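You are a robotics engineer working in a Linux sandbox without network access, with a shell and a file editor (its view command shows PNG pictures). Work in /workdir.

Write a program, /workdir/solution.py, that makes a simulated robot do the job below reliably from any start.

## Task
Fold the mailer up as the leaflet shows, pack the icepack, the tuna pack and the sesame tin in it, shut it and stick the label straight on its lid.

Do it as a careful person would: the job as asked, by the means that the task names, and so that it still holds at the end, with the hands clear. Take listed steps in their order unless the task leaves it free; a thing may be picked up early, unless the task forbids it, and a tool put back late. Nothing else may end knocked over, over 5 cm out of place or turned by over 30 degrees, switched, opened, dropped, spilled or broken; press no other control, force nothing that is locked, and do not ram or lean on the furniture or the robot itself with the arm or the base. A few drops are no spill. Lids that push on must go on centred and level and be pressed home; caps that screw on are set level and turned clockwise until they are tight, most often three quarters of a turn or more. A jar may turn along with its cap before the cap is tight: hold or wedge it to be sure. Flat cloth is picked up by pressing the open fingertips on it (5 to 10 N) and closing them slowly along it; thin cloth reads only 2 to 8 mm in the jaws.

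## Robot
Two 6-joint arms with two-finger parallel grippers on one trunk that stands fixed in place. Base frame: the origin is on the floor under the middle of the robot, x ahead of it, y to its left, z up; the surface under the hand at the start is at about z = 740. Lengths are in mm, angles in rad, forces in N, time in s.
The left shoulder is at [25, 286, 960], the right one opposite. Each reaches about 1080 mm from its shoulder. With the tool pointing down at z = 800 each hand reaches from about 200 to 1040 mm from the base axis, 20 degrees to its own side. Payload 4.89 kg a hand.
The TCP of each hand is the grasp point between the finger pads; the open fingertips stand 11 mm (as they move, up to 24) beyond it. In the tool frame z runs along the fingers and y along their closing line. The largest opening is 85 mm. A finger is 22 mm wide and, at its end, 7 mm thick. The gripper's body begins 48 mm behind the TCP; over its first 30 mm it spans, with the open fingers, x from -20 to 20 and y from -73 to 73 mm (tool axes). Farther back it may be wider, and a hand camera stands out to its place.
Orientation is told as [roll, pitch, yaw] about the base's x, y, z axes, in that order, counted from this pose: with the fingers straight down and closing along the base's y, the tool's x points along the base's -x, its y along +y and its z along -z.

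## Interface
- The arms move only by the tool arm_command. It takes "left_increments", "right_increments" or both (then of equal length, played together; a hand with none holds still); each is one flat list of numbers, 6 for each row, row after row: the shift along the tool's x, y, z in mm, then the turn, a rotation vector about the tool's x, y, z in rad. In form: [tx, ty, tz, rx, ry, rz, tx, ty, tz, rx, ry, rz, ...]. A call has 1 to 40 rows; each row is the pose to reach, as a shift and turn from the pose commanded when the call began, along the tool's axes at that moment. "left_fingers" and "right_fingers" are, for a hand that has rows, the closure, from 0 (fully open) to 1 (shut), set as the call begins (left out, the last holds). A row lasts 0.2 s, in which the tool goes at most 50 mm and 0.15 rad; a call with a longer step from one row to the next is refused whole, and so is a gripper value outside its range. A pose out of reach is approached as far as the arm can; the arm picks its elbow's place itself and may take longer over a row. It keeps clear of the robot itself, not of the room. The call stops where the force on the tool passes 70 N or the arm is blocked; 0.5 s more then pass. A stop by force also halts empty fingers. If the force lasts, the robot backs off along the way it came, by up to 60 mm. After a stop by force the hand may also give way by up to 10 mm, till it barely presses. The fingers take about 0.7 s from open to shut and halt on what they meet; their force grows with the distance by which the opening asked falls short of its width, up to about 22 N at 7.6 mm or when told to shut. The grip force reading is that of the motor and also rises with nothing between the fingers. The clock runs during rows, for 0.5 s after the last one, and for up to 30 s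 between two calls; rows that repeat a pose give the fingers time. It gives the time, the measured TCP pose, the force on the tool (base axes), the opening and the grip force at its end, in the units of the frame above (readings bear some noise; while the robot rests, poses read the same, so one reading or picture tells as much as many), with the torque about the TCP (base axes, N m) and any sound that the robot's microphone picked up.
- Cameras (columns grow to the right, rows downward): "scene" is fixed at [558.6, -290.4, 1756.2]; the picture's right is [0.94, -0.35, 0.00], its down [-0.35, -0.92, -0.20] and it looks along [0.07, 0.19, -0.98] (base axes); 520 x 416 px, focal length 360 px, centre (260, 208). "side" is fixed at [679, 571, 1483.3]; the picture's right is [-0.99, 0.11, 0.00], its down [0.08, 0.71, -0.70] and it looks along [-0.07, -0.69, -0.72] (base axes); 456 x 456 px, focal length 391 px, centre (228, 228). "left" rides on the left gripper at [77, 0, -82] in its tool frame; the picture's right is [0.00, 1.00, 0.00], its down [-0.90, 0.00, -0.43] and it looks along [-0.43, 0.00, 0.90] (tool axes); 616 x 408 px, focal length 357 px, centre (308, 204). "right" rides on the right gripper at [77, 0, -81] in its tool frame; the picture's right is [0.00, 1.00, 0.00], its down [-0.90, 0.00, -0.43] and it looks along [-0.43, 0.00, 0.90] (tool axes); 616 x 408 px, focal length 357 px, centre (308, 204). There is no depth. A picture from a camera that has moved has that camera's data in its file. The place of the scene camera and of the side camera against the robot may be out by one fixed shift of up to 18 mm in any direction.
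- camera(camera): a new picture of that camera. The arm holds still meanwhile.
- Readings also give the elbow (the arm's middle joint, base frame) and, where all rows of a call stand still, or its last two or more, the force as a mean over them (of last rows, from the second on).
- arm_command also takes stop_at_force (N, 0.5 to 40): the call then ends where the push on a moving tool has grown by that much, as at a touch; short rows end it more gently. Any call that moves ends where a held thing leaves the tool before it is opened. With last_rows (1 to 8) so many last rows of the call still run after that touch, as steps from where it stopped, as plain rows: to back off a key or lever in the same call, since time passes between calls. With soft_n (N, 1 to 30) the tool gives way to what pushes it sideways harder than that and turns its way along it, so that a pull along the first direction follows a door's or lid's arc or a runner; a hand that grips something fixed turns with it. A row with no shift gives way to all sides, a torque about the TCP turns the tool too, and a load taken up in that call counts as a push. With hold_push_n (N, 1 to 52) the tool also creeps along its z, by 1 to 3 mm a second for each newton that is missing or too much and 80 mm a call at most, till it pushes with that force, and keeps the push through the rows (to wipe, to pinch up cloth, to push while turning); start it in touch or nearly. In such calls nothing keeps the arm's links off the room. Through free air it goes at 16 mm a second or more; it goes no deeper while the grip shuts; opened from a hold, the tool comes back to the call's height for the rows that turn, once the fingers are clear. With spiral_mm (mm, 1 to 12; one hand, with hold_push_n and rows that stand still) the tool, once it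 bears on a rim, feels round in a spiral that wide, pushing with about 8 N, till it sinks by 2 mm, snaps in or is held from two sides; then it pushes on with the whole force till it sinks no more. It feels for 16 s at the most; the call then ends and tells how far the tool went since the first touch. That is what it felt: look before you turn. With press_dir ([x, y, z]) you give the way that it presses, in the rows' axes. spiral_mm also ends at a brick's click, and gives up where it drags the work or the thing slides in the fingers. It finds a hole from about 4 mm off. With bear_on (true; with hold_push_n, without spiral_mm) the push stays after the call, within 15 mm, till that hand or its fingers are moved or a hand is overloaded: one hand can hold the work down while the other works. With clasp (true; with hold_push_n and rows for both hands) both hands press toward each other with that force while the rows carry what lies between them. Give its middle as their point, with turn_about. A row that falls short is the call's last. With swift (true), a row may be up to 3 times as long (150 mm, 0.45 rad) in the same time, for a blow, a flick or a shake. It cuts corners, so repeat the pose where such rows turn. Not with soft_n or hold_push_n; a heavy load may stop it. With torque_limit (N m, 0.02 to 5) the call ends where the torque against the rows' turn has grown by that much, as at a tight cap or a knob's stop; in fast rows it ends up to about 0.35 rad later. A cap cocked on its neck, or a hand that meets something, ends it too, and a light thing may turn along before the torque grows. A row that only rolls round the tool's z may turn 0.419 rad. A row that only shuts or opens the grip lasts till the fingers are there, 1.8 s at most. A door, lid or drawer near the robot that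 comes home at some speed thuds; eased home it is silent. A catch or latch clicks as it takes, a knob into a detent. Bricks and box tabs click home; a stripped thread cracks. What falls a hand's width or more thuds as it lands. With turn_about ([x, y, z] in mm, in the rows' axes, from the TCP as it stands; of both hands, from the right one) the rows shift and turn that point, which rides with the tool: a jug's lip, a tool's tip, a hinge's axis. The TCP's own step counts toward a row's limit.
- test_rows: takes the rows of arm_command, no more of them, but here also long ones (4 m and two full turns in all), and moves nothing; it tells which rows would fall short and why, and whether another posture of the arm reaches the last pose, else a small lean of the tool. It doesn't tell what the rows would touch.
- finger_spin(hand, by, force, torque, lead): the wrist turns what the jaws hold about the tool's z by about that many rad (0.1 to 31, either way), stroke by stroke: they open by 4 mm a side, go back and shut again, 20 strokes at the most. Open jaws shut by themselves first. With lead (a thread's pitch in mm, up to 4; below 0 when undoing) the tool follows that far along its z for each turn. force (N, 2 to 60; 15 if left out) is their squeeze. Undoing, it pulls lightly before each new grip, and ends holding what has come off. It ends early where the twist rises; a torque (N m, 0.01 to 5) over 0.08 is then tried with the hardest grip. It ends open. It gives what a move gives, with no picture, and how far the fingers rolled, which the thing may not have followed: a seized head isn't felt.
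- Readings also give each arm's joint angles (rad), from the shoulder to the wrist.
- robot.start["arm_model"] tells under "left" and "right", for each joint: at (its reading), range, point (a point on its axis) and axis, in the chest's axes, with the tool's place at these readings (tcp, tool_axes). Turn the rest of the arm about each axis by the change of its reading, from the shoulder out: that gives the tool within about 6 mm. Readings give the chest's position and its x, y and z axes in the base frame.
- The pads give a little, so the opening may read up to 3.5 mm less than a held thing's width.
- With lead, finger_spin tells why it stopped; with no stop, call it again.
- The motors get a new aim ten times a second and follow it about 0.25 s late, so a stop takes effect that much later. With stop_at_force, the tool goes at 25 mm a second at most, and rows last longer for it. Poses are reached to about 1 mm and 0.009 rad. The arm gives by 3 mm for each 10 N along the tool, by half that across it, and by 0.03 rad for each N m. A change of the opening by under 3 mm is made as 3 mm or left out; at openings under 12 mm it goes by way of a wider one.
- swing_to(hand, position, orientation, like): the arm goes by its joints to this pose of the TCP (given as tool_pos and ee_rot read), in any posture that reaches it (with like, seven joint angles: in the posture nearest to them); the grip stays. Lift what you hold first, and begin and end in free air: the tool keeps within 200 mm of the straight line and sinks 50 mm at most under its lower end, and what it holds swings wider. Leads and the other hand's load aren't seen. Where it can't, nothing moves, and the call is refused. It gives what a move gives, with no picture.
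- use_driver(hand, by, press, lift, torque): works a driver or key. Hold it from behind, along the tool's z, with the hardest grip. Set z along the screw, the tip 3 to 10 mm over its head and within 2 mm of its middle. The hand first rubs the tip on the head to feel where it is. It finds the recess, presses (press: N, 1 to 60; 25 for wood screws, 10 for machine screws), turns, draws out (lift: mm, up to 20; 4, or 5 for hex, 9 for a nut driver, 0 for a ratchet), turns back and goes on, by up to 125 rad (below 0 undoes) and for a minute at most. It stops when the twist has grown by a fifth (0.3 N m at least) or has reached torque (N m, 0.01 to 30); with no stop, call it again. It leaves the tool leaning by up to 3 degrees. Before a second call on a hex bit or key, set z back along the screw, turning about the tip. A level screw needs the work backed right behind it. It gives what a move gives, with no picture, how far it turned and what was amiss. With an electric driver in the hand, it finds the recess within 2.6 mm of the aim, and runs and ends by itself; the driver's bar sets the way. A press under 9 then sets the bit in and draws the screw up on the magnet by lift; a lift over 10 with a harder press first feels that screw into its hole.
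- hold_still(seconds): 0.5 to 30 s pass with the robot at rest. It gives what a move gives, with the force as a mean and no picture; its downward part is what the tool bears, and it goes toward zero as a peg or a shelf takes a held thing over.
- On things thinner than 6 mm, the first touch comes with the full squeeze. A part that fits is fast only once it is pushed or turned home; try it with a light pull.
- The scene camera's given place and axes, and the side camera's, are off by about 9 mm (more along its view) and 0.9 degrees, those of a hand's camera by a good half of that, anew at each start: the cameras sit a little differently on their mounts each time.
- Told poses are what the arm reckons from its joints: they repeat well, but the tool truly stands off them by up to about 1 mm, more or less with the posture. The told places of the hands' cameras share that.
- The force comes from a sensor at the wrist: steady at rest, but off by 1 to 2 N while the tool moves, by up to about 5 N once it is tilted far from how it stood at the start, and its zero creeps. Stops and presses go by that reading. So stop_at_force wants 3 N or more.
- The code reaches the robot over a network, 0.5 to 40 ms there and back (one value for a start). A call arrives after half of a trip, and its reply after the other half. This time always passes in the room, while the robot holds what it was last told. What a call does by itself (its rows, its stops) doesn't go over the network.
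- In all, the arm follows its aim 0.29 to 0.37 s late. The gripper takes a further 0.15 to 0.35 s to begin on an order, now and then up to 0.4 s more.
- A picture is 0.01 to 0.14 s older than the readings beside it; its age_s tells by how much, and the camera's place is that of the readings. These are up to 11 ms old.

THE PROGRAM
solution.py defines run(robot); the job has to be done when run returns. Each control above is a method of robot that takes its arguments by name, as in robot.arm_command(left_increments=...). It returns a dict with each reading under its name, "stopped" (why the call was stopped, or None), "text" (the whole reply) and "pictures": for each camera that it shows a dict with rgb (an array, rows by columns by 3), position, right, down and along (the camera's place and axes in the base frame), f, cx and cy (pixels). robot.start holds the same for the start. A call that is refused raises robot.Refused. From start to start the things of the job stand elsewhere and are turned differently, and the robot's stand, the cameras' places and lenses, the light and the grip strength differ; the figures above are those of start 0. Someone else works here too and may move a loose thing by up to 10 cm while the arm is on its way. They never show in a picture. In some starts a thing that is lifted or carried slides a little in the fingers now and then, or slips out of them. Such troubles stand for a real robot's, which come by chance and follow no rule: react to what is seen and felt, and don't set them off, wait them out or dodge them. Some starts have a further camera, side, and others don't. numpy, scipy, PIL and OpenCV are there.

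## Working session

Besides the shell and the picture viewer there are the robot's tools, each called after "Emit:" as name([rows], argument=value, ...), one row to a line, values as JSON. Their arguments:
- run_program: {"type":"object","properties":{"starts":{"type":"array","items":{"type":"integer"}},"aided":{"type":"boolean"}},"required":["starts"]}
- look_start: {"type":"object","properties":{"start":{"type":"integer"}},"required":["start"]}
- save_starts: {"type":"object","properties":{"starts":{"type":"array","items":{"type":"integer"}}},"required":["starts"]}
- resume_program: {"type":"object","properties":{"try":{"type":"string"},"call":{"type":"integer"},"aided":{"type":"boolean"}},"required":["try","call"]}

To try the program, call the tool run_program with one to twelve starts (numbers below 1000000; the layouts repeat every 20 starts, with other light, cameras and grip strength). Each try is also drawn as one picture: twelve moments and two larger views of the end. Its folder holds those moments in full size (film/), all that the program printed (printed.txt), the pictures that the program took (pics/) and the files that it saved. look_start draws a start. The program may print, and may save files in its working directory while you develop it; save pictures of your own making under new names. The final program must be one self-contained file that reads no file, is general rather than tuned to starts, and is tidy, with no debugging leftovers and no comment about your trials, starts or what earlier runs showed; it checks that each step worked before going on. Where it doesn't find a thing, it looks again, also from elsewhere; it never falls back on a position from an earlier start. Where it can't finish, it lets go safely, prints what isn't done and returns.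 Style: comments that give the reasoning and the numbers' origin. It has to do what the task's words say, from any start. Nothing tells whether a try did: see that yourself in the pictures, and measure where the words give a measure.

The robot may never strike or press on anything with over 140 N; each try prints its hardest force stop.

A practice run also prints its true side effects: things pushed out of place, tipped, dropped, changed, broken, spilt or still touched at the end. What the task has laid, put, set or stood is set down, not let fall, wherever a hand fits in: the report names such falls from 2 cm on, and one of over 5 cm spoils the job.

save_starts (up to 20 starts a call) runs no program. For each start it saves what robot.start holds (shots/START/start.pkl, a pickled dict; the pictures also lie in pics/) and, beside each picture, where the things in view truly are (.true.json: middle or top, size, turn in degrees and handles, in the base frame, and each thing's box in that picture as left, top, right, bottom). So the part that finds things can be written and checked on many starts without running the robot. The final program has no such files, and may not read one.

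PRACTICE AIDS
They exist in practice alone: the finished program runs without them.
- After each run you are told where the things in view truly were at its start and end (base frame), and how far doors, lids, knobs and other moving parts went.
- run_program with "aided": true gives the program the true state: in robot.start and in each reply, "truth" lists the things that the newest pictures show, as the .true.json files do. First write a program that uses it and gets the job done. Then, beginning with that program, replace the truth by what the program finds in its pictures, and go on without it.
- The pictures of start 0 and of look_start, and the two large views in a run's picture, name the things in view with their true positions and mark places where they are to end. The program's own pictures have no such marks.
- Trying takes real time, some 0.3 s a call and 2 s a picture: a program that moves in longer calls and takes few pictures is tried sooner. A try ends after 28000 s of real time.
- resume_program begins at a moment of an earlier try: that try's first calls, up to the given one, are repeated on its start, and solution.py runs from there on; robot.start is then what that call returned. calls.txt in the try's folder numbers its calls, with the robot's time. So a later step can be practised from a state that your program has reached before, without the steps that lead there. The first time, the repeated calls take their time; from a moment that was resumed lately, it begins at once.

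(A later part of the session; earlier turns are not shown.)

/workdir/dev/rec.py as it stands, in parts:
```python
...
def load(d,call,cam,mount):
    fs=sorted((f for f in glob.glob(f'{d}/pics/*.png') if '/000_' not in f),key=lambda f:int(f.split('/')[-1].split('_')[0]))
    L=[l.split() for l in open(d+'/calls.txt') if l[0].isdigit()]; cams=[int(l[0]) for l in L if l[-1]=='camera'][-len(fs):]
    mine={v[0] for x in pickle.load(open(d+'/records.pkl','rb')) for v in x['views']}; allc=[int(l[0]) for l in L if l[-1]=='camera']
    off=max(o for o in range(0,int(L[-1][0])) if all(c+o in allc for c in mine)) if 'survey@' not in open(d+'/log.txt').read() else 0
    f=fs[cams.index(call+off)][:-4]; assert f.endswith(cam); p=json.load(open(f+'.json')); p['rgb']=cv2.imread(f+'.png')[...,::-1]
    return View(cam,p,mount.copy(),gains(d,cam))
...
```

```bash
cd /workdir; cat src/70_job2*
```

```text
    # ------------------------------------------------------------ packing

    def hover_over(self, good):
        """Aim the frame at the good, and stop with the open fingers just over it."""
        worker, top = self.worker, TRAY_FLOOR + GOOD_HEIGHT
        for _ in range(3):
            self.arms.frame = Frame(self.goods[good]._replace(yaw=0), -1)
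            worker.move(camera_at((0, -10, 270), (0, 0, top), EY), gap=good.width + 16, dwell=1)
            place = find_good([worker.view()], good, top)
            require(place, f"the {good.name} isn't where it was")
            # Of the two ways round, the one that keeps the wrist's last joint well within its range.
            yaw = 0 if good.round else wrap(place.yaw + 45, 180) + 45
            self.arms.frame = Frame(place._replace(yaw=yaw), -1)
            worker.move(*(tip_at((0, 0, z), lean(0, 0, -EY)) for z in (120, 32)), dwell=1)
            # It may have been moved meanwhile. From here, its side and its image in the tray can add 10 mm.
            self.goods[good] = find_good([worker.view()], good, top) or place
            if self.goods[good].distance(place, 0) < 15:
                return
            worker.shift(UP * 90)
        raise Setback(f"the {good.name} doesn't stay where it is seen")

    def pick_up(self, good, off_centre, slant):
        """Take the good across its width, so deep that it can slide by some mm and still be held."""
        worker, axes = self.worker, lean(0, -slant, -EY)

        def grasp(z):
            return tip_at((0, -off_centre, z), axes, between_tips(good.width))

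        self.hover_over(good)
        worker.move(grasp(32), dwell=1)
        # The fingertips feel for what the good lies on: the tray, or the table.
        worker.move(grasp(-3), step=3, stop_at_force=3)
        ground = worker.point(foremost(axes, -UP, worker.gap, EX))[2]
        require(ground < 9, f"a finger landed on top of the {good.name}")
        worker.move(grasp(max(ground, 1) + 3 + slant / 4), step=4, dwell=1)
        worker.grip(good.width - 8)
        width = worker.gap
        require(abs(width - good.width) < 2.5, f"the fingers missed the {good.name}")
        self.carrying = True
        worker.move(grasp(30), grasp(CARRYING_HEIGHT), step=15, dwell=3)
        self.check_grip(good)
        require(abs(worker.gap - width) < 0.8, f"the {good.name} has slid in the fingers")

    def check_grip(self, good):
        self.carrying = self.worker.gap > good.width - 6
        require(self.carrying, f"the {good.name} slipped out of the fingers")

    def pack(self, good):
        """Stack the good in the middle of the mailer; side by side the three leave no room for fingers."""
        worker = self.worker
        require(self.goods[good], f"the {good.name} was not found")
        # The knuckles meet the walls with the fingertips still 31 to 35 mm up. So the lowest good is
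        # held near one end, with the other end hanging down to the floor.
        off_centre, slant = (38, 17) if good is GOODS[0] else (0, 0)
        self.pinch_front_wall()
        self.pick_up(good, off_centre, slant)
        self.take_sides(worker.side)

        def over(y, z, level=False):
            return tip_at((0, y, z), lean(0, -slant * level, -EY), between_tips(good.width))

        # Low over the table, so that a good that slips stays where it falls; round the lid's wing,
        # which juts out to 139 mm; and up only at the side wall.
        x, y, _ = worker.aim.position
        round_wing = [shifted(worker.aim, EY * min(-250 - y, 0))] * bool(x > 0)
        beside, high = -170 - off_centre, 100 + 1.5 * slant
        for path in (round_wing + [over(-250, CARRYING_HEIGHT, True), over(beside, CARRYING_HEIGHT, True)],
                     [over(beside, high), over(-off_centre, high)], [over(-off_centre, 58)]):
            worker.move(*path, step=25, dwell=1)
            self.check_grip(good)
        worker.move(over(-off_centre, 28), step=2, stop_at_force=3)
        worker.shift(UP * (3 if slant else 1), dwell=1)
        worker.grip(good.width + 4, dwell=3)
        self.carrying = False
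        worker.move(over(-off_centre, 90), shifted(over(-off_centre, 170), -EX * 10), step=20)
        self.release_front_wall()

    def is_packed(self, good):
        """Look into the mailer, and if the good isn't there, find out where it is."""
        def inside(place):
            return bool(place) and all(abs(self.mailer.place.from_base(place.origin)[:2]) < (45, 75))

        self.worker.move(camera_at((-20, -50, 300), (0, -15, 20), EY), gap=FULL_GAP, dwell=1)
        place = find_good([self.worker.view()], good, CARD + GOOD_HEIGHT * (GOODS.index(good) + 1))
        self.stand_by()
        if not inside(place):
            self.goods[good] = place = find_good(self.look_over_table(520), good, TRAY_FLOOR + GOOD_HEIGHT)
            self.look()
        return inside(place)

    # ------------------------------------------------------------ shutting

    @property
    def lid_angle(self):
        """Counted from upright, toward shut."""
        return self.mailer.folds["back"] + self.mailer.folds["lid"] - 90

    def fold_tuck_flap(self):
        """Pinch the flap from its side and turn it to 122 degrees; it then stays at about 60."""
        worker, lid, start = self.worker, self.lid_angle, self.mailer.folds.get("tuck", 0)

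        def pinch(a, back=0):
            axes = lean(0, -45, -EY)
            pose = tip_at(vec(0, -42, 135) - axes[:, 2] * back, axes, between_tips(3))
            # Taking the lid back with the last of the turn leaves the gripper room over the walls.
            return with_lid(lid - np.interp(a, (66, 122), (0, 22)), swung(pose, UP * 100, -EY, a))

        self.pinch_front_wall()
        worker.move(shifted(pinch(start, 70), vec(-25, -30, 0)), pinch(start, 70), gap=45)
        worker.move(pinch(start), step=20, dwell=1)
        worker.grip(0)
        require(1.5 < worker.gap < 5, "the tuck flap isn't in the fingers")
        worker.move(*map(pinch, steps(start, 122, 7)), dwell=2)
        worker.move(*map(pinch, steps(115, 66, 7)), dwell=1)
        worker.grip(30, dwell=2)
        worker.move(pinch(66, 70))
        self.release_front_wall()

    def fold_wing(self):
        """Turn the wing as far as a pinch can, then squeeze it against the lid; it then stays square."""
        worker, lid, hinge = self.worker, self.lid_angle, vec(0, -79, 0)
        start, axes = self.mailer.folds.get(f"{worker.side} wing", 0), lean(0, -70, -UP)

        def pinch(a, back=0):
            steep = lean(0, -62, -UP)
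            pose = tip_at(hinge + (0, -32, 52) - steep[:, 2] * back, steep, between_tips(3))
            return with_lid(lid, swung(pose, hinge, -UP, a))

        def push(a, gap=55, away=0):
            # The front finger pushes, and the other one comes to lie behind the lid.
            along, inward = vec(-sin(a), -cos(a), 0), vec(-cos(a), sin(a), 0)
            contact = foremost(axes, inward, gap, -EX)
            point = hinge + along * 47 - inward * CARD / 2 - EY * away + UP * (58 + contact[0] * axes[2, 0])
            return with_lid(lid, tip_at(point, axes, contact))

        self.pinch_front_wall(WING_SWEEP)
        worker.move(tip_at((40, -215, 210), lean(15, -42, vec(-1, -0.7, 0))), gap=45)
        if start < 45:
            worker.move(pinch(start, 60))
            worker.move(pinch(start), step=20, dwell=1)
            worker.grip(0)
            require(1.5 < worker.gap < 5, "the wing isn't in the fingers")
            worker.move(*map(pinch, steps(start, 120, 7.5)), dwell=2)
            worker.move(*map(pinch, steps(113, 64, 7)), dwell=1)
            worker.grip(30, dwell=2)
            worker.move(pinch(64, 65))
        worker.move(pinch(30, 75), push(50, away=50), gap=55)
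        worker.move(*map(push, range(50, 131, 10)), step=12)
        for a, gap in ((145, 43), (157, 31), (164, 20)):
            worker.move(push(a, gap), gap=gap, step=5, dwell=1)
        squeeze = tip_at(hinge + (-4.5, 48, 62), axes, between_tips(12) - EX * 9)
        worker.move(with_lid(lid, squeeze), gap=12, step=3, dwell=3)
        worker.move(push(150, 35), gap=35, step=5, dwell=1)
        worker.move(*map(push, (130, 115, 100, 85)), push(85, away=70), gap=55, step=15)
        worker.move(tip_at((20, -230, 170), lean(0, -45)))
        self.release_front_wall()

    def hold_side_wall(self):
        """The holder presses on the outer half of its side wall's top, which the lid leaves free."""
        axes, tips = lean(0, 25, EY), between_tips(64) - EX * 4.5
        poses = [tip_at((-5, y, z), axes, tips) for y, z in ((110, 124), (90, 82), (90, 73.5))]
        self.holder.move(poses[0], gap=64)
        self.check_unmoved()
        self.holder.move(poses[1], dwell=1)
        self.holder.move(poses[2], step=4)
        self.holder.push(38, -UP, dwell=8, bear_on=True)

    def shut_lid(self):
        """Bring the lid down, with its flap bent in far enough to pass behind the front wall."""
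        worker, start = self.worker, min(self.lid_angle, 60)

        def on_lid(a, radius):
            return LID_HINGE + turn(-EY, a) @ (CARD / 2, 0, radius)

        def from_behind(a, away=CARD / 2):
            axes, face = turn(EY, max(14 - a, 0)) @ lean(0, np.interp(a, (-35, 60), (-58, -30))), turn(-EY, a)
            return touching(LID_HINGE + face @ (away, -35, 76), axes, -face[:, 0])

        def rear_finger(a, slant, gap=FULL_GAP, radius=82):
            axes, point = lean(slant, 0, -EY), on_lid(a, radius)
            rearward = axes[:, 1] * np.sign(axes[0, 1])
            # While the lid is steeper than the finger, it is the lid's end that touches the pad.
            point += rearward * max((on_lid(a, 101.5) - point) @ rearward, 0)
            return tip_at(point, axes, pad_end(axes, gap, EX))

        def astride(a, tuck, down_lid, down_flap):
            # One fingertip on the lid and one on the flap, that far from the crease between them.
            rear = on_lid(a, 100 - down_lid)
            front = LID_HINGE + turn(-EY, a) @ (UP * 100 + turn(-EY, tuck) @ (CARD / 2, 0, down_flap))
            gap, slope = np.linalg.norm(rear - front), np.degrees(np.arctan2(*(rear - front)[::-2]))
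            return tip_at((rear + front) / 2, lean(-slope, 0, -EY), between_tips(gap)), gap

        self.hold_side_wall()
        behind = from_behind(start, 14)
        worker.move(tip_at((60, -220, 190), lean(25, -60)), shifted(behind, vec(15, -80, 40)), behind, gap=0)
        # Pushed to 70 degrees the lid stays at about 35, where the fingers can come down astride it.
        worker.move(*map(from_behind, steps(start, 70, 7)), step=15, dwell=1)
        worker.move(*map(from_behind, steps(63, 25, 8)), from_behind(25, 30), step=15, dwell=1)
        worker.move(shifted(rear_finger(30, 10), UP * 45), gap=FULL_GAP)
        worker.move(*(rear_finger(a, 12) for a in (30, 37, 43)), step=15, dwell=1)
        for slant, gap, radius in ((12, 72, 78), (10, 62, 74)):
            worker.move(rear_finger(43, slant, gap, radius), gap=gap, step=4, dwell=1)
        for bend in ((85, 28, 44), (103, 32, 42), (118, 35, 40)):
            pose, gap = astride(43, *bend)
            worker.move(pose, gap=gap, step=5, dwell=1)
        worker.move(*(astride(a, 118, 35, 40)[0] for a in (47, 51, 55)), astride(61, 112, 35, 38)[0], step=5, dwell=1)
        # The flap's end is now behind the front wall, and the front finger lets it go.
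        for a, slant, gap, radius in ((62, -5, 60, 66), (63, 3, FULL_GAP, 68)):
            worker.move(rear_finger(a, slant, gap, radius), gap=gap, step=5, dwell=1)
        worker.move(*(rear_finger(a, 3, radius=70) for a in range(66, 91, 4)), step=6, dwell=1)
        for _ in range(3):
            if worker.force[2] < 12:
                worker.shift(-UP * 2, dwell=2)
        worker.shift(UP * 60, step=8)
        self.lift_holder()

    def is_shut(self):
        """A flap that has missed the opening would slant out in front of the wall."""
        return self.lid_angle > 84 and self.lid_angle + self.mailer.folds["tuck"] > 173

    # ------------------------------------------------------------ labelling

    def look_at_label(self):
        """Aim the frame at the label on its feeder, as seen from right above it."""
        worker = self.worker
        for attempt in range(4):
            known = self.label
            self.arms.frame = Frame(known._replace(yaw=0), 1)
            worker.move(camera_at((0, -5, 310), (0, -35, FEEDER_HEIGHT), -EY), gap=0, dwell=1)
            views = [worker.view()]
            rough = search_label(views, known._replace(yaw=0), 130)
            middle, axes, support = fit_label(views, rough.to_base(UP * (FEEDER_HEIGHT + 2)), rough.axes,
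                                              (10, 10, 1, 1, 3, 8))
            self.label = Place(*middle[:2], np.degrees(np.arctan2(-axes[0, 1], axes[1, 1])))
            if support < 0.5:
                self.label = search_label(self.look_over_table(480 + 40 * attempt), Place(700, 0, 0), 620)
            elif self.label.distance(known, 0) < 30:
                self.arms.frame = Frame(self.label, 1)
                return
        raise Setback("the label was not found")

    def peel_label(self):
        """Pinch the edge that juts out of the feeder, and lift the label off."""
        worker, gap = self.worker, 16
        edge = vec(LABEL_BITE - 23, 0, FEEDER_HEIGHT)

        def lower_finger(x, z, opening=gap):
            return tip_at(edge + (x, 0, z), LABEL_GRIP, pad_end(LABEL_GRIP, opening, -UP))

        self.look_at_label()
        worker.move(shifted(lower_finger(-25, -6), vec(-20, 0, 70)), lower_finger(-25, -6), gap=gap, dwell=2)
        worker.move(lower_finger(0, -6), lower_finger(-1, 2), step=5, dwell=1)
        worker.move(lower_finger(1, 7, 0), gap=0, step=3, dwell=4)
        worker.move(lower_finger(0, 18, 0), lower_finger(-15, 45, 0), lower_finger(-15, 90, 0), step=8)

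    def stick_label(self):
        """Lay the label down from its far edge on, and hold it there while the fingers draw out."""
        worker, holder, free = self.worker, self.holder, 46 - LABEL_BITE
        self.peel_label()
        self.take_sides(worker.side)
        # The label droops 2 degrees more than the fingers dip.
        touch = vec(23 - free * cos(LABEL_DIP + 2), LABEL_Y, LID_TOP - 1 + free * sin(LABEL_DIP + 2))
        laid = vec(LABEL_BITE - 21.5, LABEL_Y, LID_TOP + 6)
        worker.move(tip_at(touch + (0, -150, 70), LABEL_GRIP), dwell=1)
        self.look(hands=[holder])
        self.arms.move({worker: [tip_at(touch + UP * 40, LABEL_GRIP)],
                        holder: [camera_at((25, 80, 310), (5, LABEL_Y - 20, 125), -EY)]}, dwell=2)
        view = holder.view()
        self.mailer, _ = fit_mailer([view], self.mailer)
        self.take_sides(worker.side)
        slip = self.label_slip(view)

        def held(point, on_tool=SHUT_TIP):
            position, axes = tip_at(point, LABEL_GRIP, on_tool)
            return Pose(position - axes @ slip.axes.T @ slip.position, axes @ slip.axes.T)

        worker.move(held(touch + UP * 40), held(touch + UP * 6), dwell=2)
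        worker.move(held(touch), held((touch + laid) / 2 - EX * 2), held(laid), step=3, dwell=2)
        holder.move(*(touching((x, LABEL_Y, LID_TOP + z), lean(25, 10, EY)) for x, z in ((30, 68), (13, 11), (13, 1))),
                    step=20)
        holder.push(7, -UP, dwell=8, bear_on=True)
        worker.move(held(laid + UP * 2, pad_end(LABEL_GRIP, 12, -UP)), gap=12, step=3, dwell=3)
        worker.shift((-20, 0, 4), step=2, dwell=1)
        worker.move(shifted(worker.aim, vec(-15, -50, 70)), self.lookout(worker))
        self.lift_holder()
        self.press_label()

    def label_slip(self, view):
        """How the label is shifted and turned from its planned place in the fingers, in tool axes."""
        position, tool = self.worker.measured
        middle, axes = SHUT_TIP + UP * (23 - LABEL_BITE), np.column_stack([UP, EX, EY])
        seen, seen_axes, support = fit_label([view], position + tool @ middle, tool @ axes, (4, 4, 1, 1, 3, 5))
        require(support > 0.4, "the label isn't in the fingers")
        long_side = seen_axes[:, 1] @ tool
        spin = turn(EY, np.degrees(np.arctan2(-long_side[2], long_side[0])))
        return Pose((seen - position) @ tool * (1, 0, 1) - spin @ middle, spin)

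    def press_label(self):
        """Dab the label down all over; wiping would drag the mailer along. 4 mm of give make about 6 N."""
        spots = [(x, LABEL_Y + y * (-1) ** i) for i, x in enumerate((17, 6, -6, -17)) for y in (-34, -11, 11, 34)]
        self.holder.move(*(touching((x, y, LID_TOP + z), lean(0, 0, EY)) for x, y in spots for z in (7, -4, -4, -4, 7, 7)))
        self.holder.shift(UP * 60)

    def is_labelled(self):
        self.worker.move(camera_at((-30, LABEL_Y, 300), (0, LABEL_Y, LID_TOP)), dwell=1)
        place = self.mailer.place
        goal = place.to_base((0, LABEL_Y, LID_TOP))
        middle, axes, support = fit_label([self.worker.view()], goal, place.axes, (10, 10, 1, 1, 1, 8))
        self.stand_by()
        return support > 0.5 and np.linalg.norm(middle - goal) < 12 and abs(axes[:, 1] @ place.axes[:, 0]) < sin(5)

    # ------------------------------------------------------------ the order of work

    def back_off(self):
        """Set down what is carried, let go, and draw both hands up and away."""
        for hand in (self.worker, self.holder):
            with suppress(Setback):
                hand.relax()
                if self.carrying and hand is self.worker:
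                    hand.shift(-UP * hand.point()[2], step=3, stop_at_force=3)
                if hand.point()[2] < 250:
                    hand.grip(hand.gap + 12, dwell=3)
                    hand.shift(UP * 25 - hand.aim.axes[:, 2] * 50, step=15)
                    hand.shift(UP * max(250 - hand.point()[2], 0))
        self.carrying = False

    def achieve(self, side, action, folds, slack=0, also=None, check=None, attempts=3):
        """Do a step, with that side's hand as the worker, until the cameras show its effect."""
        trouble = "it didn't stay"
        for _ in range(attempts):
            self.take_sides(side)
            try:
                action()
            except Setback as setback:
                trouble = setback
                self.back_off()
            self.take_sides(side)
            self.look({**folds, **(also or {})})
            bent = all(abs(self.mailer.folds[name] - angle) < slack for name, angle in folds.items())
            if bent and (not check or check()):
                return
        raise Setback(trouble)

    def latch(self, creases):
        self.mailer = self.mailer.folded(dict.fromkeys(creases, 90))
        self.latched.update(creases)

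    def fold_up(self):
        first, _ = self.first_place()
        self.take_sides(first)
        self.look()
        # Overbending a wall splays its ears, which meet the flat side panels.
        self.achieve(first, self.fold_back_wall, {"back": 93}, 9, also={"left back ear": -28, "right back ear": -28})
        self.achieve(first, self.fold_front_wall, {"front": 85}, 12, also={"left front ear": -11, "right front ear": -11})
        for side in (first, OTHER[first]):
            self.achieve(side, self.fold_ears, {f"{side} front ear": 85, f"{side} back ear": 85}, 18)
        for side in ("right", "left"):
            self.achieve(side, self.fold_side_wall, {f"{side} {part}": 90 for part in ("outer", "top", "inner")}, 15)
            # A latched side holds itself and both long walls square, more surely than a camera can tell.
            self.latch(["front", "back"] + [f"{side} {part}" for part in ("front ear", "back ear", "outer", "top", "inner")])

    def pack_all(self):
        self.achieve("left", self.bend_lid_back, {"lid": -34}, 12)
        for good in GOODS:
            self.achieve("left", partial(self.pack, good), {}, check=partial(self.is_packed, good), attempts=10)

    def shut(self):
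        self.achieve("left", self.fold_tuck_flap, {"tuck": 62}, 15)
        for side in ("left", "right"):
            self.achieve(side, self.fold_wing, {f"{side} wing": 92}, 12)
        self.achieve("right", self.shut_lid, {"lid": 91, "tuck": 88}, 16, check=self.is_shut)
        self.latch(["lid", "tuck", "left wing", "right wing"])

    def label_lid(self):
        self.achieve("right", self.stick_label, {}, check=self.is_labelled)


def run(robot):
    job = Job(robot)
    stages = {"finding the things": job.prepare, "folding": job.fold_up, "packing": job.pack_all,
              "shutting": job.shut, "labelling": job.label_lid}
    for index, stage in enumerate(stages.values()):
        try:
            stage()
        except (Setback, robot.Refused) as trouble:
            job.back_off()
            print(f"Stopped: {trouble}. Not done: {', '.join(list(stages)[index:])}.")
            return
    print("The mailer is folded, packed, shut and labelled.")
```

```bash
cd /workdir; cat src/30_vision*
```

```text
# ---------------------------------------------------------------- pictures

def sample(image, pixels):
    """The image at these (column, row) positions, interpolated; 0 outside of it."""
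    flat = np.reshape(pixels, (-1, pixels.shape[-2], 2)).astype(np.float32)
    values = cv2.remap(np.asarray(image, np.float32), flat, None, cv2.INTER_LINEAR)
    return values.reshape(pixels.shape[:-1])


def square(size):
    return np.ones((size, size), np.uint8)


def contours(mask):
    return cv2.findContours(np.uint8(mask), cv2.RETR_EXTERNAL, cv2.CHAIN_APPROX_SIMPLE)[0]


def number_patches(mask, width):
    """The mask's connected parts that are at least that wide, numbered from 1."""
    return cv2.connectedComponents(cv2.morphologyEx(np.uint8(mask), cv2.MORPH_OPEN, square(width)))[1]


class View:
    """A hand camera's picture with its colour classes, which ignore how bright it is.

    mount is the camera's error on its mount: a shift and a turn in its own axes. gains, if
    known, take its colour cast out.
    """

    def __init__(self, camera, picture, mount, gains=None):
        self.camera, self.mount = camera, mount
        self.told_position = np.array(picture["position"], float)
        told = np.array([picture["right"], picture["down"], picture["along"]], float).T
        self.told_axes = Rotation.from_matrix(told).as_matrix()
        self.focal, self.middle = picture["f"], vec(picture["cx"], picture["cy"]) - 0.5
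        self.rgb = np.float32(picture["rgb"] * (1 if gains is None else gains))
        self.smooth = cv2.GaussianBlur(self.rgb, (0, 0), 0.7) + 1
        self.hue, self.saturation, _ = cv2.split(cv2.cvtColor(self.smooth / 256, cv2.COLOR_RGB2HSV))
        red, _, blue = cv2.split(self.smooth)
        self.card = self.has_hue(220, 16, 0.3)
        self.card_patches = number_patches(self.card, 3)
        # The shut fingers come in 10 degrees below the picture's middle and widen from there.
        rows, columns = np.indices(red.shape)
        self.clear = abs(columns - self.middle[0]) > 45 + 0.9 * (rows - self.middle[1] - 0.18 * self.focal)
        # Table and floor: what is warm in colour, wider than the card's brown cut edges, and not
        # enclosed as the packed goods are.
        patches = number_patches(red > 1.2 * blue + 4, 7)
        self.warm = np.isin(patches, np.r_[patches[0], patches[-1], patches[:, 0], patches[:, -1]]) & (patches > 0)
        wood = self.warm & self.has_hue(33, 11, 0.2)
        self.wood_hue = np.median(self.hue[wood]) if wood.any() else 33
        # Wood and the cut edges cancel out of this, so that it measures the blue cover.
        share = np.median(blue[self.warm] / red[self.warm]) if self.warm.any() else 0.5
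        self.blue = self.rgb[..., 2] - share * self.rgb[..., 0]

    def has_hue(self, hue, spread, saturation):
        return (abs(wrap(self.hue - hue)) < spread) & (self.saturation > saturation)

    def white_balance(self):
        """The gains that give the card its colour in white light; None if too little of it is seen."""
        if np.count_nonzero(self.card) < 5000:
            return None
        colour = np.median(self.smooth[self.card], axis=0)
        return vec(0.66, 1, 1.41) * colour[1] / colour

    def pose(self, mount=None):
        mount = self.mount if mount is None else mount
        return self.told_position + self.told_axes @ mount[:3], self.told_axes @ turn(mount[3:], 1)

    def project(self, points, mount=None):
        position, axes = self.pose(mount)
        ahead = (points - position) @ axes
        return self.focal * ahead[..., :2] / np.maximum(ahead[..., 2:], 10) + self.middle

    def from_above(self, image, xs, ys, height):
        """The image as a map of the level plane at that height, indexed by x, then y."""
        grid = np.stack(np.meshgrid(xs, ys, [TABLE + height], indexing="ij"), -1)[:, :, 0]
        return sample(image, self.project(grid))

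    def silhouette(self, frames):
        """The pixels that the mailer covers."""
        mask = np.zeros(self.card.shape, np.uint8)
        for name, (axes, shift) in frames.items():
            for z in (0, CARD):
                corners = np.array([(x, y, z) for x, y in PANELS[name].outline]) @ axes.T + shift
                cv2.fillPoly(mask, [np.round(self.project(corners) * 16).astype(np.int32)], 1, shift=4)
        return mask


def find_edges(inside, outside, cover, pixels, normals, reach):
    """Along each normal, the nearest step from an inside to an outside pixel (nan where none).

    The step is placed to a fraction of a pixel by summing the cover over 3 px to either side.
    """
    offsets = np.arange(-reach - 3, reach + 3.1, 0.5)
    lines = pixels[:, None] + offsets[:, None] * normals[:, None]
    is_step = (sample(inside, lines)[:, :-12] > 0.9) & (sample(outside, lines)[:, 12:] > 0.9)
    windows = np.lib.stride_tricks.sliding_window_view(sample(cover, lines), 13, axis=1)
    high, low = windows[..., :2].mean(-1), windows[..., -2:].mean(-1)
    beyond = (windows.mean(-1) - (high + low) / 2) / np.maximum(high - low, 1) * 6.5
    found = np.where(is_step & (abs(beyond) < 0.6), offsets[6:-6] + beyond, np.inf)
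    nearest = found[np.arange(len(found)), abs(found).argmin(1)]
    return np.where(np.isfinite(nearest), nearest, np.nan)


def solve_step(residuals, values, prior, spread, scale):
    """One Gauss-Newton step that discounts residuals well over scale, held to a prior."""
    errors = residuals(values)
    slopes = np.array([(residuals(values + d) - errors) / 0.01 for d in 0.01 * np.eye(len(values))]).T
    # Neighbouring points share their errors, so each counts as if it were good to only 1.5 px.
    weighted = slopes.T / (1 + (errors / scale) ** 2) ** 2 / 1.5 ** 2
    normal = weighted @ slopes + np.diag(spread ** -2.0)
    return values - np.linalg.solve(normal, weighted @ errors + (values - prior) / spread ** 2)


def scan(votes, around, reach, swing):
    """The place, within that reach and swing, whose points gather the most votes.

    votes lists (view, image of votes, points in the thing's frame).
    """
    shifts = np.array([(x, y, 0) for x in steps(-reach, reach, 12) for y in steps(-reach, reach, 12)])
    votes = [(view, cv2.GaussianBlur(np.float32(image), (0, 0), 3), points) for view, image, points in votes]
    best = -np.inf, around
    for yaw in around.yaw + steps(-swing, swing, 6):
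        turned = around._replace(yaw=yaw)
        scores = sum(sample(image, view.project(turned.to_base(points) + shifts[:, None])).mean(1)
                     for view, image, points in votes)
        dx, dy, _ = shifts[scores.argmax()]
        best = max(best, (scores.max(), Place(around.x + dx, around.y + dy, wrap(yaw))))
    return best[1]


# ---------------------------------------------------------------- finding the mailer

def outline_edges(view, frames, reach):
    """Points on the mailer's silhouette, with the card-to-table edges seen near them."""
    names, points, pixels, normals = [], [], [], []
    for name, (axes, shift) in frames.items():
        rim, outward = RIMS[name]
        rim = rim + UP * CARD * (axes[:, 2] @ (view.pose()[0] - shift) > 0)
        at, ahead, out = (view.project((rim + d) @ axes.T + shift) for d in (0, np.cross(UP, outward), outward))
        normal = (ahead - at)[:, ::-1] * (1, -1)
        normal *= np.sign(np.sum(normal * (out - at), axis=1, keepdims=True))
        names += [name] * len(rim)
        points.append(rim)
        pixels.append(at)
        normals.append(normal / (np.linalg.norm(normal, axis=1, keepdims=True) + 1e-9))
    names, points, pixels, normals = np.array(names), *map(np.vstack, (points, pixels, normals))
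    offsets = find_edges(view.card, view.warm, view.blue, pixels, normals, reach)
    # The cut edge beside a face is at most the card's thickness wide.
    distance = np.linalg.norm(view.pose()[0] - frames["floor"][1])
    beyond = pixels + normals * (2 + CARD * view.focal / distance)
    keep = np.isfinite(offsets) & (sample(view.silhouette(frames), beyond) < 0.1)
    return names[keep], points[keep], (pixels + normals * offsets[:, None])[keep], normals[keep]


def fit_mailer(views, guess, loose=None, mounts=None):
    """Fit the mailer's outline to the pictures.

    loose maps the creases that may differ from the guess to their spread. With mounts, the
    cameras' errors are fitted too, and updated in place. Returns the mailer and how many
    outline points bear it out.
    """
    loose, mounts = loose or {}, mounts or {}
    prior = np.r_[guess.place, 0, 0, 0, [guess.folds.get(name, 0) for name in loose], np.zeros(6 * len(mounts))]
    tilt = (1.0, 0.3, 0.7) if guess.folds else (0.01, 0.01, 0.01)
    spread = np.r_[20, 20, 8, tilt, list(loose.values()), [5, 5, 5, 0.6, 0.6, 0.6] * len(mounts)]
    values = np.concatenate([prior[:6 + len(loose)], *mounts.values()])

    def unpack(v):
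        mailer = Mailer(Place(*v[:3]), guess.folds, tuple(v[3:6])).folded(dict(zip(loose, v[6:])))
        return mailer, dict(zip(mounts, v[6 + len(loose):].reshape(-1, 6)))

    def residuals(v):
        mailer, trial_mounts = unpack(v)
        frames, errors = mailer.frames(), []
        for view, (names, points, seen, normals) in zip(views, pairs):
            placed = points.copy()
            for name in set(names):
                placed[names == name] = points[names == name] @ frames[name][0].T + frames[name][1]
            errors.append(np.sum((view.project(placed, trial_mounts.get(view.camera)) - seen) * normals, axis=1))
        return np.concatenate(errors)

    for reach in (24, 18, 12, 8, 5, 3, 3):
        frames = unpack(values)[0].frames()
        pairs = [outline_edges(view, frames, reach) for view in views]
        for _ in range(2):
            values = solve_step(residuals, values, prior, spread, reach / 2)
        for camera, mount in unpack(values)[1].items():
            mounts[camera][:] = mount
    return unpack(values)[0], int(np.sum(abs(residuals(values)) < 1.2))


def search_mailer(views, guess, reach, swing):
    """The guess, moved to where it lies on the most blue and the least wood."""
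    votes = [(view, view.card - 2.0 * view.warm, guess.points()) for view in views]
    return guess._replace(place=scan(votes, guess.place, reach, swing))


def mismatch(views, mailer):
    """Card that sticks out of the mailer's silhouette plus wood inside of it, as a share of its area."""
    frames, wrong, area = mailer.frames(), 0, 1
    for view in views:
        mask, patches = view.silhouette(frames), view.card_patches
        inner, outside = cv2.erode(mask, square(5)) > 0, cv2.dilate(mask, square(5)) == 0
        own = np.bincount(patches[inner], minlength=patches.max() + 1) > 50
        wrong += np.count_nonzero(own[patches[outside & (patches > 0)]])
        wrong += np.count_nonzero(view.warm & view.clear & inner)
        area += np.count_nonzero(mask)
    return wrong / area


def search_folds(views, guess, creases):
    """The guess, with each of these creases in turn at the angle that suits the pictures best."""
    for name in creases:
        expected, lowest = guess.folds.get(name, 0), -3 if PANELS[name].parent == "floor" else -90
        # A small charge on each degree keeps a panel that hides in the silhouette at its expected angle.
        angle = min((a for a in expected + np.arange(-140, 100, 5) if a > lowest),
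                    key=lambda a: 2e-5 * abs(a - expected) + mismatch(views, guess.folded({name: a})))
        guess = guess.folded({name: angle})
    return guess


# ---------------------------------------------------------------- finding the other things

# Sizes as measured from above, and the hues of the goods' tops.
Good = namedtuple("Good", "name length width hue round")
GOODS = [
    Good("icepack", 105, 52, (188, 15), False),
    Good("tuna pack", 100, 48, (357, 11), False),
    Good("sesame tin", 50, 50, (48, 12), True),
]
GOOD_HEIGHT, TRAY_FLOOR = 16, 4
LABEL_OUTLINE = [(-23, -45), (23, -45), (23, 45), (-23, 45)]
FEEDER_HEIGHT = 75


def find_good(views, good, top):
    """The place of a good whose top is at that height, with yaw along its length, or None."""
    found = []
    # Strong colour alone sets the tin off from the wood, but gloss can pale the tops.
    for view, saturation in product(views, (0.6, 0.45, 0.3)):
        x, y, z = view.pose()[0]
        xs, ys = x + np.arange(-500, 600), y + np.arange(-600, 600)
        coloured = view.has_hue(*good.hue, saturation) & (abs(view.hue - view.wood_hue) > 5)
        mask = np.uint8(view.from_above(coloured, xs, ys, top) > 0.5)
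        # Closing the gaps that print and stickers leave makes the top one patch.
        for contour in contours(cv2.morphologyEx(mask, cv2.MORPH_CLOSE, square(7))):
            (j, i), (a, b), angle = cv2.minAreaRect(contour)
            place = Place(xs[0] + i, ys[0] + j, wrap(90 * (a > b) - angle, 180))
            misfit = max(abs(max(a, b) - good.length), abs(min(a, b) - good.width))
            if misfit < 13 and cv2.contourArea(contour) > 0.4 * a * b:
                # The steeper the view, the less the sides add to the patch.
                found.append((misfit + 10 * np.hypot(place.x - x, place.y - y) / (z - TABLE), place))
    return min(found)[1] if found else None


def search_label(views, around, reach):
    """Where a white patch of the label's size has the feeder's grey top behind it and wood in front."""
    label = face_points(LABEL_OUTLINE, 14) * (1, 1, 0) + UP * FEEDER_HEIGHT
    feeder = np.array([(x, y, FEEDER_HEIGHT) for x in (32, 57, 82, 107) for y in (-48, -16, 16, 48)])
    beside = np.array([(x, y, FEEDER_HEIGHT) for x in (-45, 20, 80, 145) for y in (-90, -30, 30, 90)
                       if abs(y) > 60 or abs(x - 50) > 90])
    votes = []
    for view in views:
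        # In the blue channel the label is over twice as bright as wood, and the feeder at most as bright.
        white = np.clip(2 * np.log2(view.smooth[..., 2] / np.median(view.smooth[..., 2][view.warm])) - 1, -1, 1)
        grey, clear = view.saturation < 0.3, view.clear
        votes += [(view, clear * np.where(grey, white, -1), label), (view, clear * np.where(grey, -white, -1), feeder),
                  (view, clear * np.where(view.warm, 0.5, -0.5), beside)]
    return scan(votes, around, reach, 60)


def fit_label(views, middle, axes, spread):
    """Fit the label's outline, from this guess with these spreads of shift and turn in its axes.

    Returns its middle, its axes and the share of its outline that bears them out.
    """
    rim, outward = rim_points(LABEL_OUTLINE, 4)

    def placed(v, points):
        return middle + (points @ turn(v[3:], 1).T + v[:3]) @ axes.T

    def paper_edges(view, reach):
        pixels = view.project(placed(values, rim))
        normals = view.project(placed(values, rim + outward)) - pixels
        normals /= np.linalg.norm(normals, axis=1, keepdims=True)
        # The weakest channel is high on white alone. The print is filled in, as the margin encloses it.
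        white = view.rgb.min(axis=2)
        paper = np.percentile(sample(white, view.project(placed(values, rim * 0.7))), 85)
        patch = np.uint8((white > 0.68 * paper) & (view.saturation < 0.27))
        cv2.drawContours(patch, contours(patch), -1, 1, -1)
        cover = np.where(cv2.erode(patch, square(3)), paper, np.minimum(white, paper))
        offsets = find_edges(patch, 1 - patch, cover, pixels, normals, reach)
        keep = np.isfinite(offsets)
        return rim[keep], (pixels + normals * offsets[:, None])[keep], normals[keep]

    def residuals(v):
        return np.concatenate([np.sum((view.project(placed(v, points)) - seen) * normals, axis=1)
                               for view, (points, seen, normals) in zip(views, pairs)])

    values = np.zeros(6)
    for reach in (24, 16, 10, 5, 3, 3):
        pairs = [paper_edges(view, reach) for view in views]
        for _ in range(2):
            values = solve_step(residuals, values, np.zeros(6), np.array(spread, float), reach / 2)
    support = np.sum(abs(residuals(values)) < 1.5) / len(rim) / len(views)
    return placed(values, np.zeros(3)), axes @ turn(values[3:], 1), support
```

```bash
cd /workdir; python3 - <<'EOF'
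import pickle,numpy as np
s=pickle.load(open('shots/13/start.pkl','rb'))
import pprint
pprint.pprint(s['arm_model']['left'])
print([k for k in s.keys()])
EOF
sed -n 1,140p dev/sim.py; tail -30 runs/058_start33/log.txt; cat tmp/x_pack.py
```

```text
{'at': [-0.10891, 0.43249, 0.0, 1.44618, 1.87867, 1.57045, -0.10961],
 'axis': [[0.0, 0.0, -1.0],
          [-0.1086, 0.9941, 0.0],
          [0.0, 0.0, 0.0],
          [-0.1086, 0.9941, 0.0],
          [0.1086, -0.9941, 0.0],
          [0.9941, 0.1086, 0.0001],
          [-0.0002, 0.0004, 1.0]],
 'point': [[60.0, 420.0, 0.0],
           [75.0, 282.8, 0.0],
           [75.0, 282.8, 0.0],
           [237.8, 432.4, 385.9],
           [609.2, 473.0, 267.1],
           [623.0, 346.7, 267.1],
           [722.4, 357.5, 167.1]],
 'range': [[-2.96706, 2.96706],
           [-1.65806, 1.95477],
           [0.0, 0.0],
           [0.03491, 2.86234],
           [-1.15192, 4.76475],
           [-2.96706, 2.96706],
           [-3.05433, 3.05433]],
 'slides': [False, False, False, False, False, False, False],
 'tcp': [722.4, 357.5, 25.1],
 'tool_axes': [[-1.0, 0.0008, -0.0002],
               [0.0008, 1.0, -0.0004],
               [0.0002, -0.0004, -1.0]]}
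['stopped', 'text', 'clock', 'left_tool_pos', 'left_ee_rot', 'left_contact_force', 'left_moment', 'left_finger_gap', 'left_gripper_force', 'left_joint angles', 'left_elbow', 'right_tool_pos', 'right_ee_rot', 'right_contact_force', 'right_moment', 'right_finger_gap', 'right_gripper_force', 'right_joint angles', 'right_elbow', 'chest position', 'chest axes', 'pictures', 'arm_model']
"""Offline: the final code on the MuJoCo stand-in, perception replaced."""
import sys,glob; sys.path.insert(0,'/workdir/dev')
exec(''.join(open(f).read() for f in sorted(glob.glob('/workdir/src/*.py'))))
SHORT={'mailer front wall':'FW','mailer back wall':'BW','mailer lid':'LID','mailer tuck flap':'TUCK'}
MINE={'front':'FW','back':'BW','lid':'LID','tuck':'TUCK'}
for s_,c_ in (('left','L'),('right','R')):
    for n_,m_,k_ in (('front ear','front ear','fe'),('back ear','back ear','be'),('outer wall','outer','out'),('wall top','top','top'),('inner wall','inner','in'),('lid wing','wing','wing')):
        SHORT[f'mailer {s_} {n_}']=c_+k_; MINE[f'{s_} {m_}']=c_+k_
from fake import Fake
import fake as F
np.set_printoptions(suppress=True,linewidth=200,precision=1)
def require(c,m): pass
Hand.view=lambda s:None
_grip=Hand.grip
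Hand.grip=lambda s,gap,dwell=4:_grip(s,gap or 3,dwell)
class NoRoom:
    def best_place(s,sw,now): return now,0
    def way(s,a,b,sw): return [b]
class SimJob(Job):
    def check_unmoved(s,*a): pass
    def lift_by_edge(s,c,*a):
        pad=super().lift_by_edge(c,*a); s.arms.robot.put(**({'BW':10} if c is BACK else {'FW':15})); return pad
    def look(s,expected=None,hands=None):
        s.stand_by(*(hands or ())); r=s.arms.robot
        if expected:
            print('  got',{k:round(np.degrees(r.d.qpos[r.J.index(MINE[k])])) for k in expected})
            r.put(**{MINE[k]:v for k,v in expected.items()}); s.mailer=s.mailer.folded(expected)
            for k in expected:
                if 'inner' in k: c=MINE[k][0]; r.latch('BW','FW',*[c+k for k in('fe','be','out','top','in')]); s.mailer=s.mailer.folded({'back':89})
    def achieve(s,side,action,*a,**k):
        print('==',getattr(action,'__name__','pack'),side); s.marks.append((getattr(action,'__name__','pack'),side,len(s.arms.robot.trace)))
        k['check']=None; super().achieve(side,action,*a,**k)
    def first_place(s): return "right",s.mailer.place
    def look_at_label(s):
        s.arms.frame=Frame(s.label._replace(yaw=0),1); s.worker.move(camera_at((0,10,300),(0,0,FEEDER_HEIGHT),-EY),gap=0); s.arms.frame=Frame(s.label,1)
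    def label_slip(s,v): return Pose(np.zeros(3),np.eye(3))
def fit_mailer(v,g,*a,**k): return g,999
def new(k=3,c=(530,-29),yaw=0):
    import json,pickle
    r=Fake(k,c,np.radians(yaw)); r.quiet=True; j=SimJob(r); j.marks=[]; j.mailer=Mailer(Place(*c,yaw),{}); j.room=NoRoom(); j.take_sides('right')
    T={t['name']:t for f in glob.glob(f'/workdir/shots/{k}/pics/*.true.json') for t in json.load(open(f))['things']}
    j.goods={g:Place(*T[g.name]['centre'][:2],T[g.name]['yaw']) for g in GOODS}; j.label=Place(*T['label']['centre'][:2],T['label']['yaw']+90); j.T=T
    global find_good
    find_good=lambda v,g,t:j.goods[g]
    return r,j
exec(sys.stdin.read())
   289 release_front_wall:1027 t606 |r [-51 80 108] F[0 -2 0] g30.0
   290 relax right None
   291 stand_by:888 t610 |l [-56 -151 280] F[0 3 -1] g0.0 |r [-56 151 280] F[-1 -1 1] g0.0
  look@292 seen=True misfit=0.0000 0.1s [619.1  -0.1  -1. ] err[ 0.1 -0.1 -1. ] 
   294 is_packed:1405 t614 |l [-11 -10 176] F[-1 -1 0] g85.1
  icepack@295 [619.9   6.3 -90. ] ([620.0, 6.0, 751.0], -90.0, 0)
   296 stand_by:888 t618 |l [-56 -151 280] F[0 2 -2] g0.0 |r [-56 150 280] F[0 -1 1] g0.0
== tuna pack left call 296 t 618.1
   297 pinch_front_wall:1012 t621 |r [-55 70 108] F[0 -1 1] g57.7
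  check_unmoved@298 support=150 moved 0.4 
   299 pinch_front_wall:1014 t623 |r [-52 45 48] F[0 -1 1] g57.7
   300 pinch_front_wall:1015 t626 |r [-52 45 48] F[0 -1 1] g3.0
   301 hover_over:1330 t629 |l [-11 21 144] F[0 -1 0] g64.4
  !! SETBACK the left hand fell short of its pose
   302 relax left None
   303 back_off:1644 t632 |l [-11 21 144] F[-1 -1 0] g76.2
   304 back_off:1645 t633 |l [-13 24 157] F[-1 -1 0] g76.2
  !! SETBACK the left hand fell short of its pose
   305 relax right None
   306 back_off:1644 t636 |r [-375 344 48] F[0 -1 1] g14.8
   307 back_off:1645 t637 |r [-376 369 116] F[0 -1 0] g14.8
   308 back_off:1646 t639 |r [-376 369 251] F[0 -1 0] g14.8
   309 stand_by:888 t642 |l [-60 -167 220] F[0 2 -2] g0.0 |r [-56 151 280] F[-1 -1 0] g0.0
  !! SETBACK the left hand fell short of its pose
   310 relax left None
   311 back_off:1644 t645 |l [-60 -167 219] F[0 2 -1] g11.8
   312 back_off:1645 t646 |l [-58 -195 286] F[0 2 -2] g11.8
   313 back_off:1646 t647 |l [-58 -195 286] F[0 2 -2] g11.8
   314 relax right None
Stopped: the left hand fell short of its pose. Not done: packing, shutting, labelling.
def DEV_RUN(robot):
    j = resumed(robot, "left", MOUNTS)
    j.latch(["front", "back"] + [f"{side} {part}" for side in ("left", "right") for part in ("front ear", "back ear", "outer", "top", "inner")])
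    j.look()
    for good in GOODS:
        j.achieve("left", partial(j.pack, good), {}, check=partial(j.is_packed, good), attempts=6)
```

```bash
cd /workdir; python3 - <<'EOF'
import pickle,numpy as np
for k in range(20):
    s=pickle.load(open(f'shots/{k}/start.pkl','rb'))
    print(k,s['arm_model']['left']['point'][0],s['arm_model']['right']['point'][0],s['chest position'],np.round(s['chest axes'],3).tolist()[0])
EOF
cat dev/build; cat dev/tail_dev.py 2>/dev/null | head -150; ls dev
```

```text
0 [60.0, 420.0, 0.0] [60.0, -420.0, 0.0] [0.1, -0.0, 960.0] [1.0, -0.0, 0.0]
1 [60.0, 420.0, 0.0] [60.0, -420.0, 0.0] [-0.0, 0.1, 960.1] [1.0, -0.0, 0.0]
2 [60.0, 420.0, 0.0] [60.0, -420.0, 0.0] [-0.0, -0.1, 959.8] [1.0, -0.0, 0.0]
3 [60.0, 420.0, 0.0] [60.0, -420.0, 0.0] [0.0, 0.1, 960.1] [1.0, -0.0, 0.0]
4 [60.0, 420.0, 0.0] [60.0, -420.0, 0.0] [-0.0, -0.0, 960.1] [1.0, -0.0, 0.0]
5 [60.0, 420.0, 0.0] [60.0, -420.0, 0.0] [0.1, 0.0, 960.1] [1.0, -0.0, 0.0]
6 [60.0, 420.0, 0.0] [60.0, -420.0, 0.0] [-0.1, 0.1, 960.1] [1.0, -0.0, 0.0]
7 [60.0, 420.0, 0.0] [60.0, -420.0, 0.0] [0.2, -0.2, 959.9] [1.0, -0.0, 0.0]
8 [60.0, 420.0, 0.0] [60.0, -420.0, 0.0] [-0.1, 0.1, 959.8] [1.0, -0.0, 0.0]
9 [60.0, 420.0, 0.0] [60.0, -420.0, 0.0] [-0.1, 0.1, 959.9] [1.0, -0.0, 0.0]
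10 [60.0, 420.0, 0.0] [60.0, -420.0, 0.0] [-0.0, 0.0, 959.9] [1.0, -0.0, 0.0]
11 [60.0, 420.0, 0.0] [60.0, -420.0, 0.0] [0.1, -0.1, 960.2] [1.0, -0.0, 0.0]
12 [60.0, 420.0, 0.0] [60.0, -420.0, 0.0] [0.0, 0.2, 960.0] [1.0, -0.0, 0.0]
13 [60.0, 420.0, 0.0] [60.0, -420.0, 0.0] [-0.1, 0.2, 960.0] [1.0, -0.0, 0.0]
14 [60.0, 420.0, 0.0] [60.0, -420.0, 0.0] [-0.0, -0.1, 960.0] [1.0, -0.0, 0.0]
15 [60.0, 420.0, 0.0] [60.0, -420.0, 0.0] [-0.1, 0.0, 960.1] [1.0, -0.0, 0.0]
16 [60.0, 420.0, 0.0] [60.0, -420.0, 0.0] [-0.0, -0.1, 959.9] [1.0, -0.0, 0.0]
17 [60.0, 420.0, 0.0] [60.0, -420.0, 0.0] [-0.0, -0.2, 960.0] [1.0, 0.0, 0.0]
18 [60.0, 420.0, 0.0] [60.0, -420.0, 0.0] [0.0, 0.0, 959.9] [1.0, -0.0, 0.0]
19 [60.0, 420.0, 0.0] [60.0, -420.0, 0.0] [-0.2, 0.0, 960.0] [1.0, -0.0, 0.0]
#!/bin/bash
# build [truth|dev|final] [extra file]
cd /workdir
case $1 in
 final) cat src/*.py > solution.py;;
 truth) (cat src/*.py dev/tail.py; echo "TRUST_TRUTH = True"; [ -n "$2" ] && cat $2) > solution.py;;
 *) (cat src/*.py dev/tail.py; echo "TRUST_TRUTH = False"; [ -n "$2" ] && cat $2) > solution.py;;
esac
python3 -c "import runpy; runpy.run_path('solution.py'); print('loads')"
__pycache__
build
e1.py
e10.py
e11.py
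e12.py
e13.py
e14.py
e15.py
e2.py
e3.py
e4.py
e5.py
e6.py
e7.py
e8.py
e9.py
ed.py
fake.py
g.py
kin.py
last
lib0.py
lib1.py
lib2.py
lib3.py
map_swept.py
mk
mont.py
mounts
off.py
ortho.py
ortho_all.py
rec.py
s1.py
s2.py
s3.py
s4.py
s5.py
s6.py
s7.py
sim.py
sum
t5.py
t6.py
t7.py
tail.py
v1.py
v2.py
v3.py
v4.py
v5.py
x1.py
x2.py
x3.py
x4.py
```

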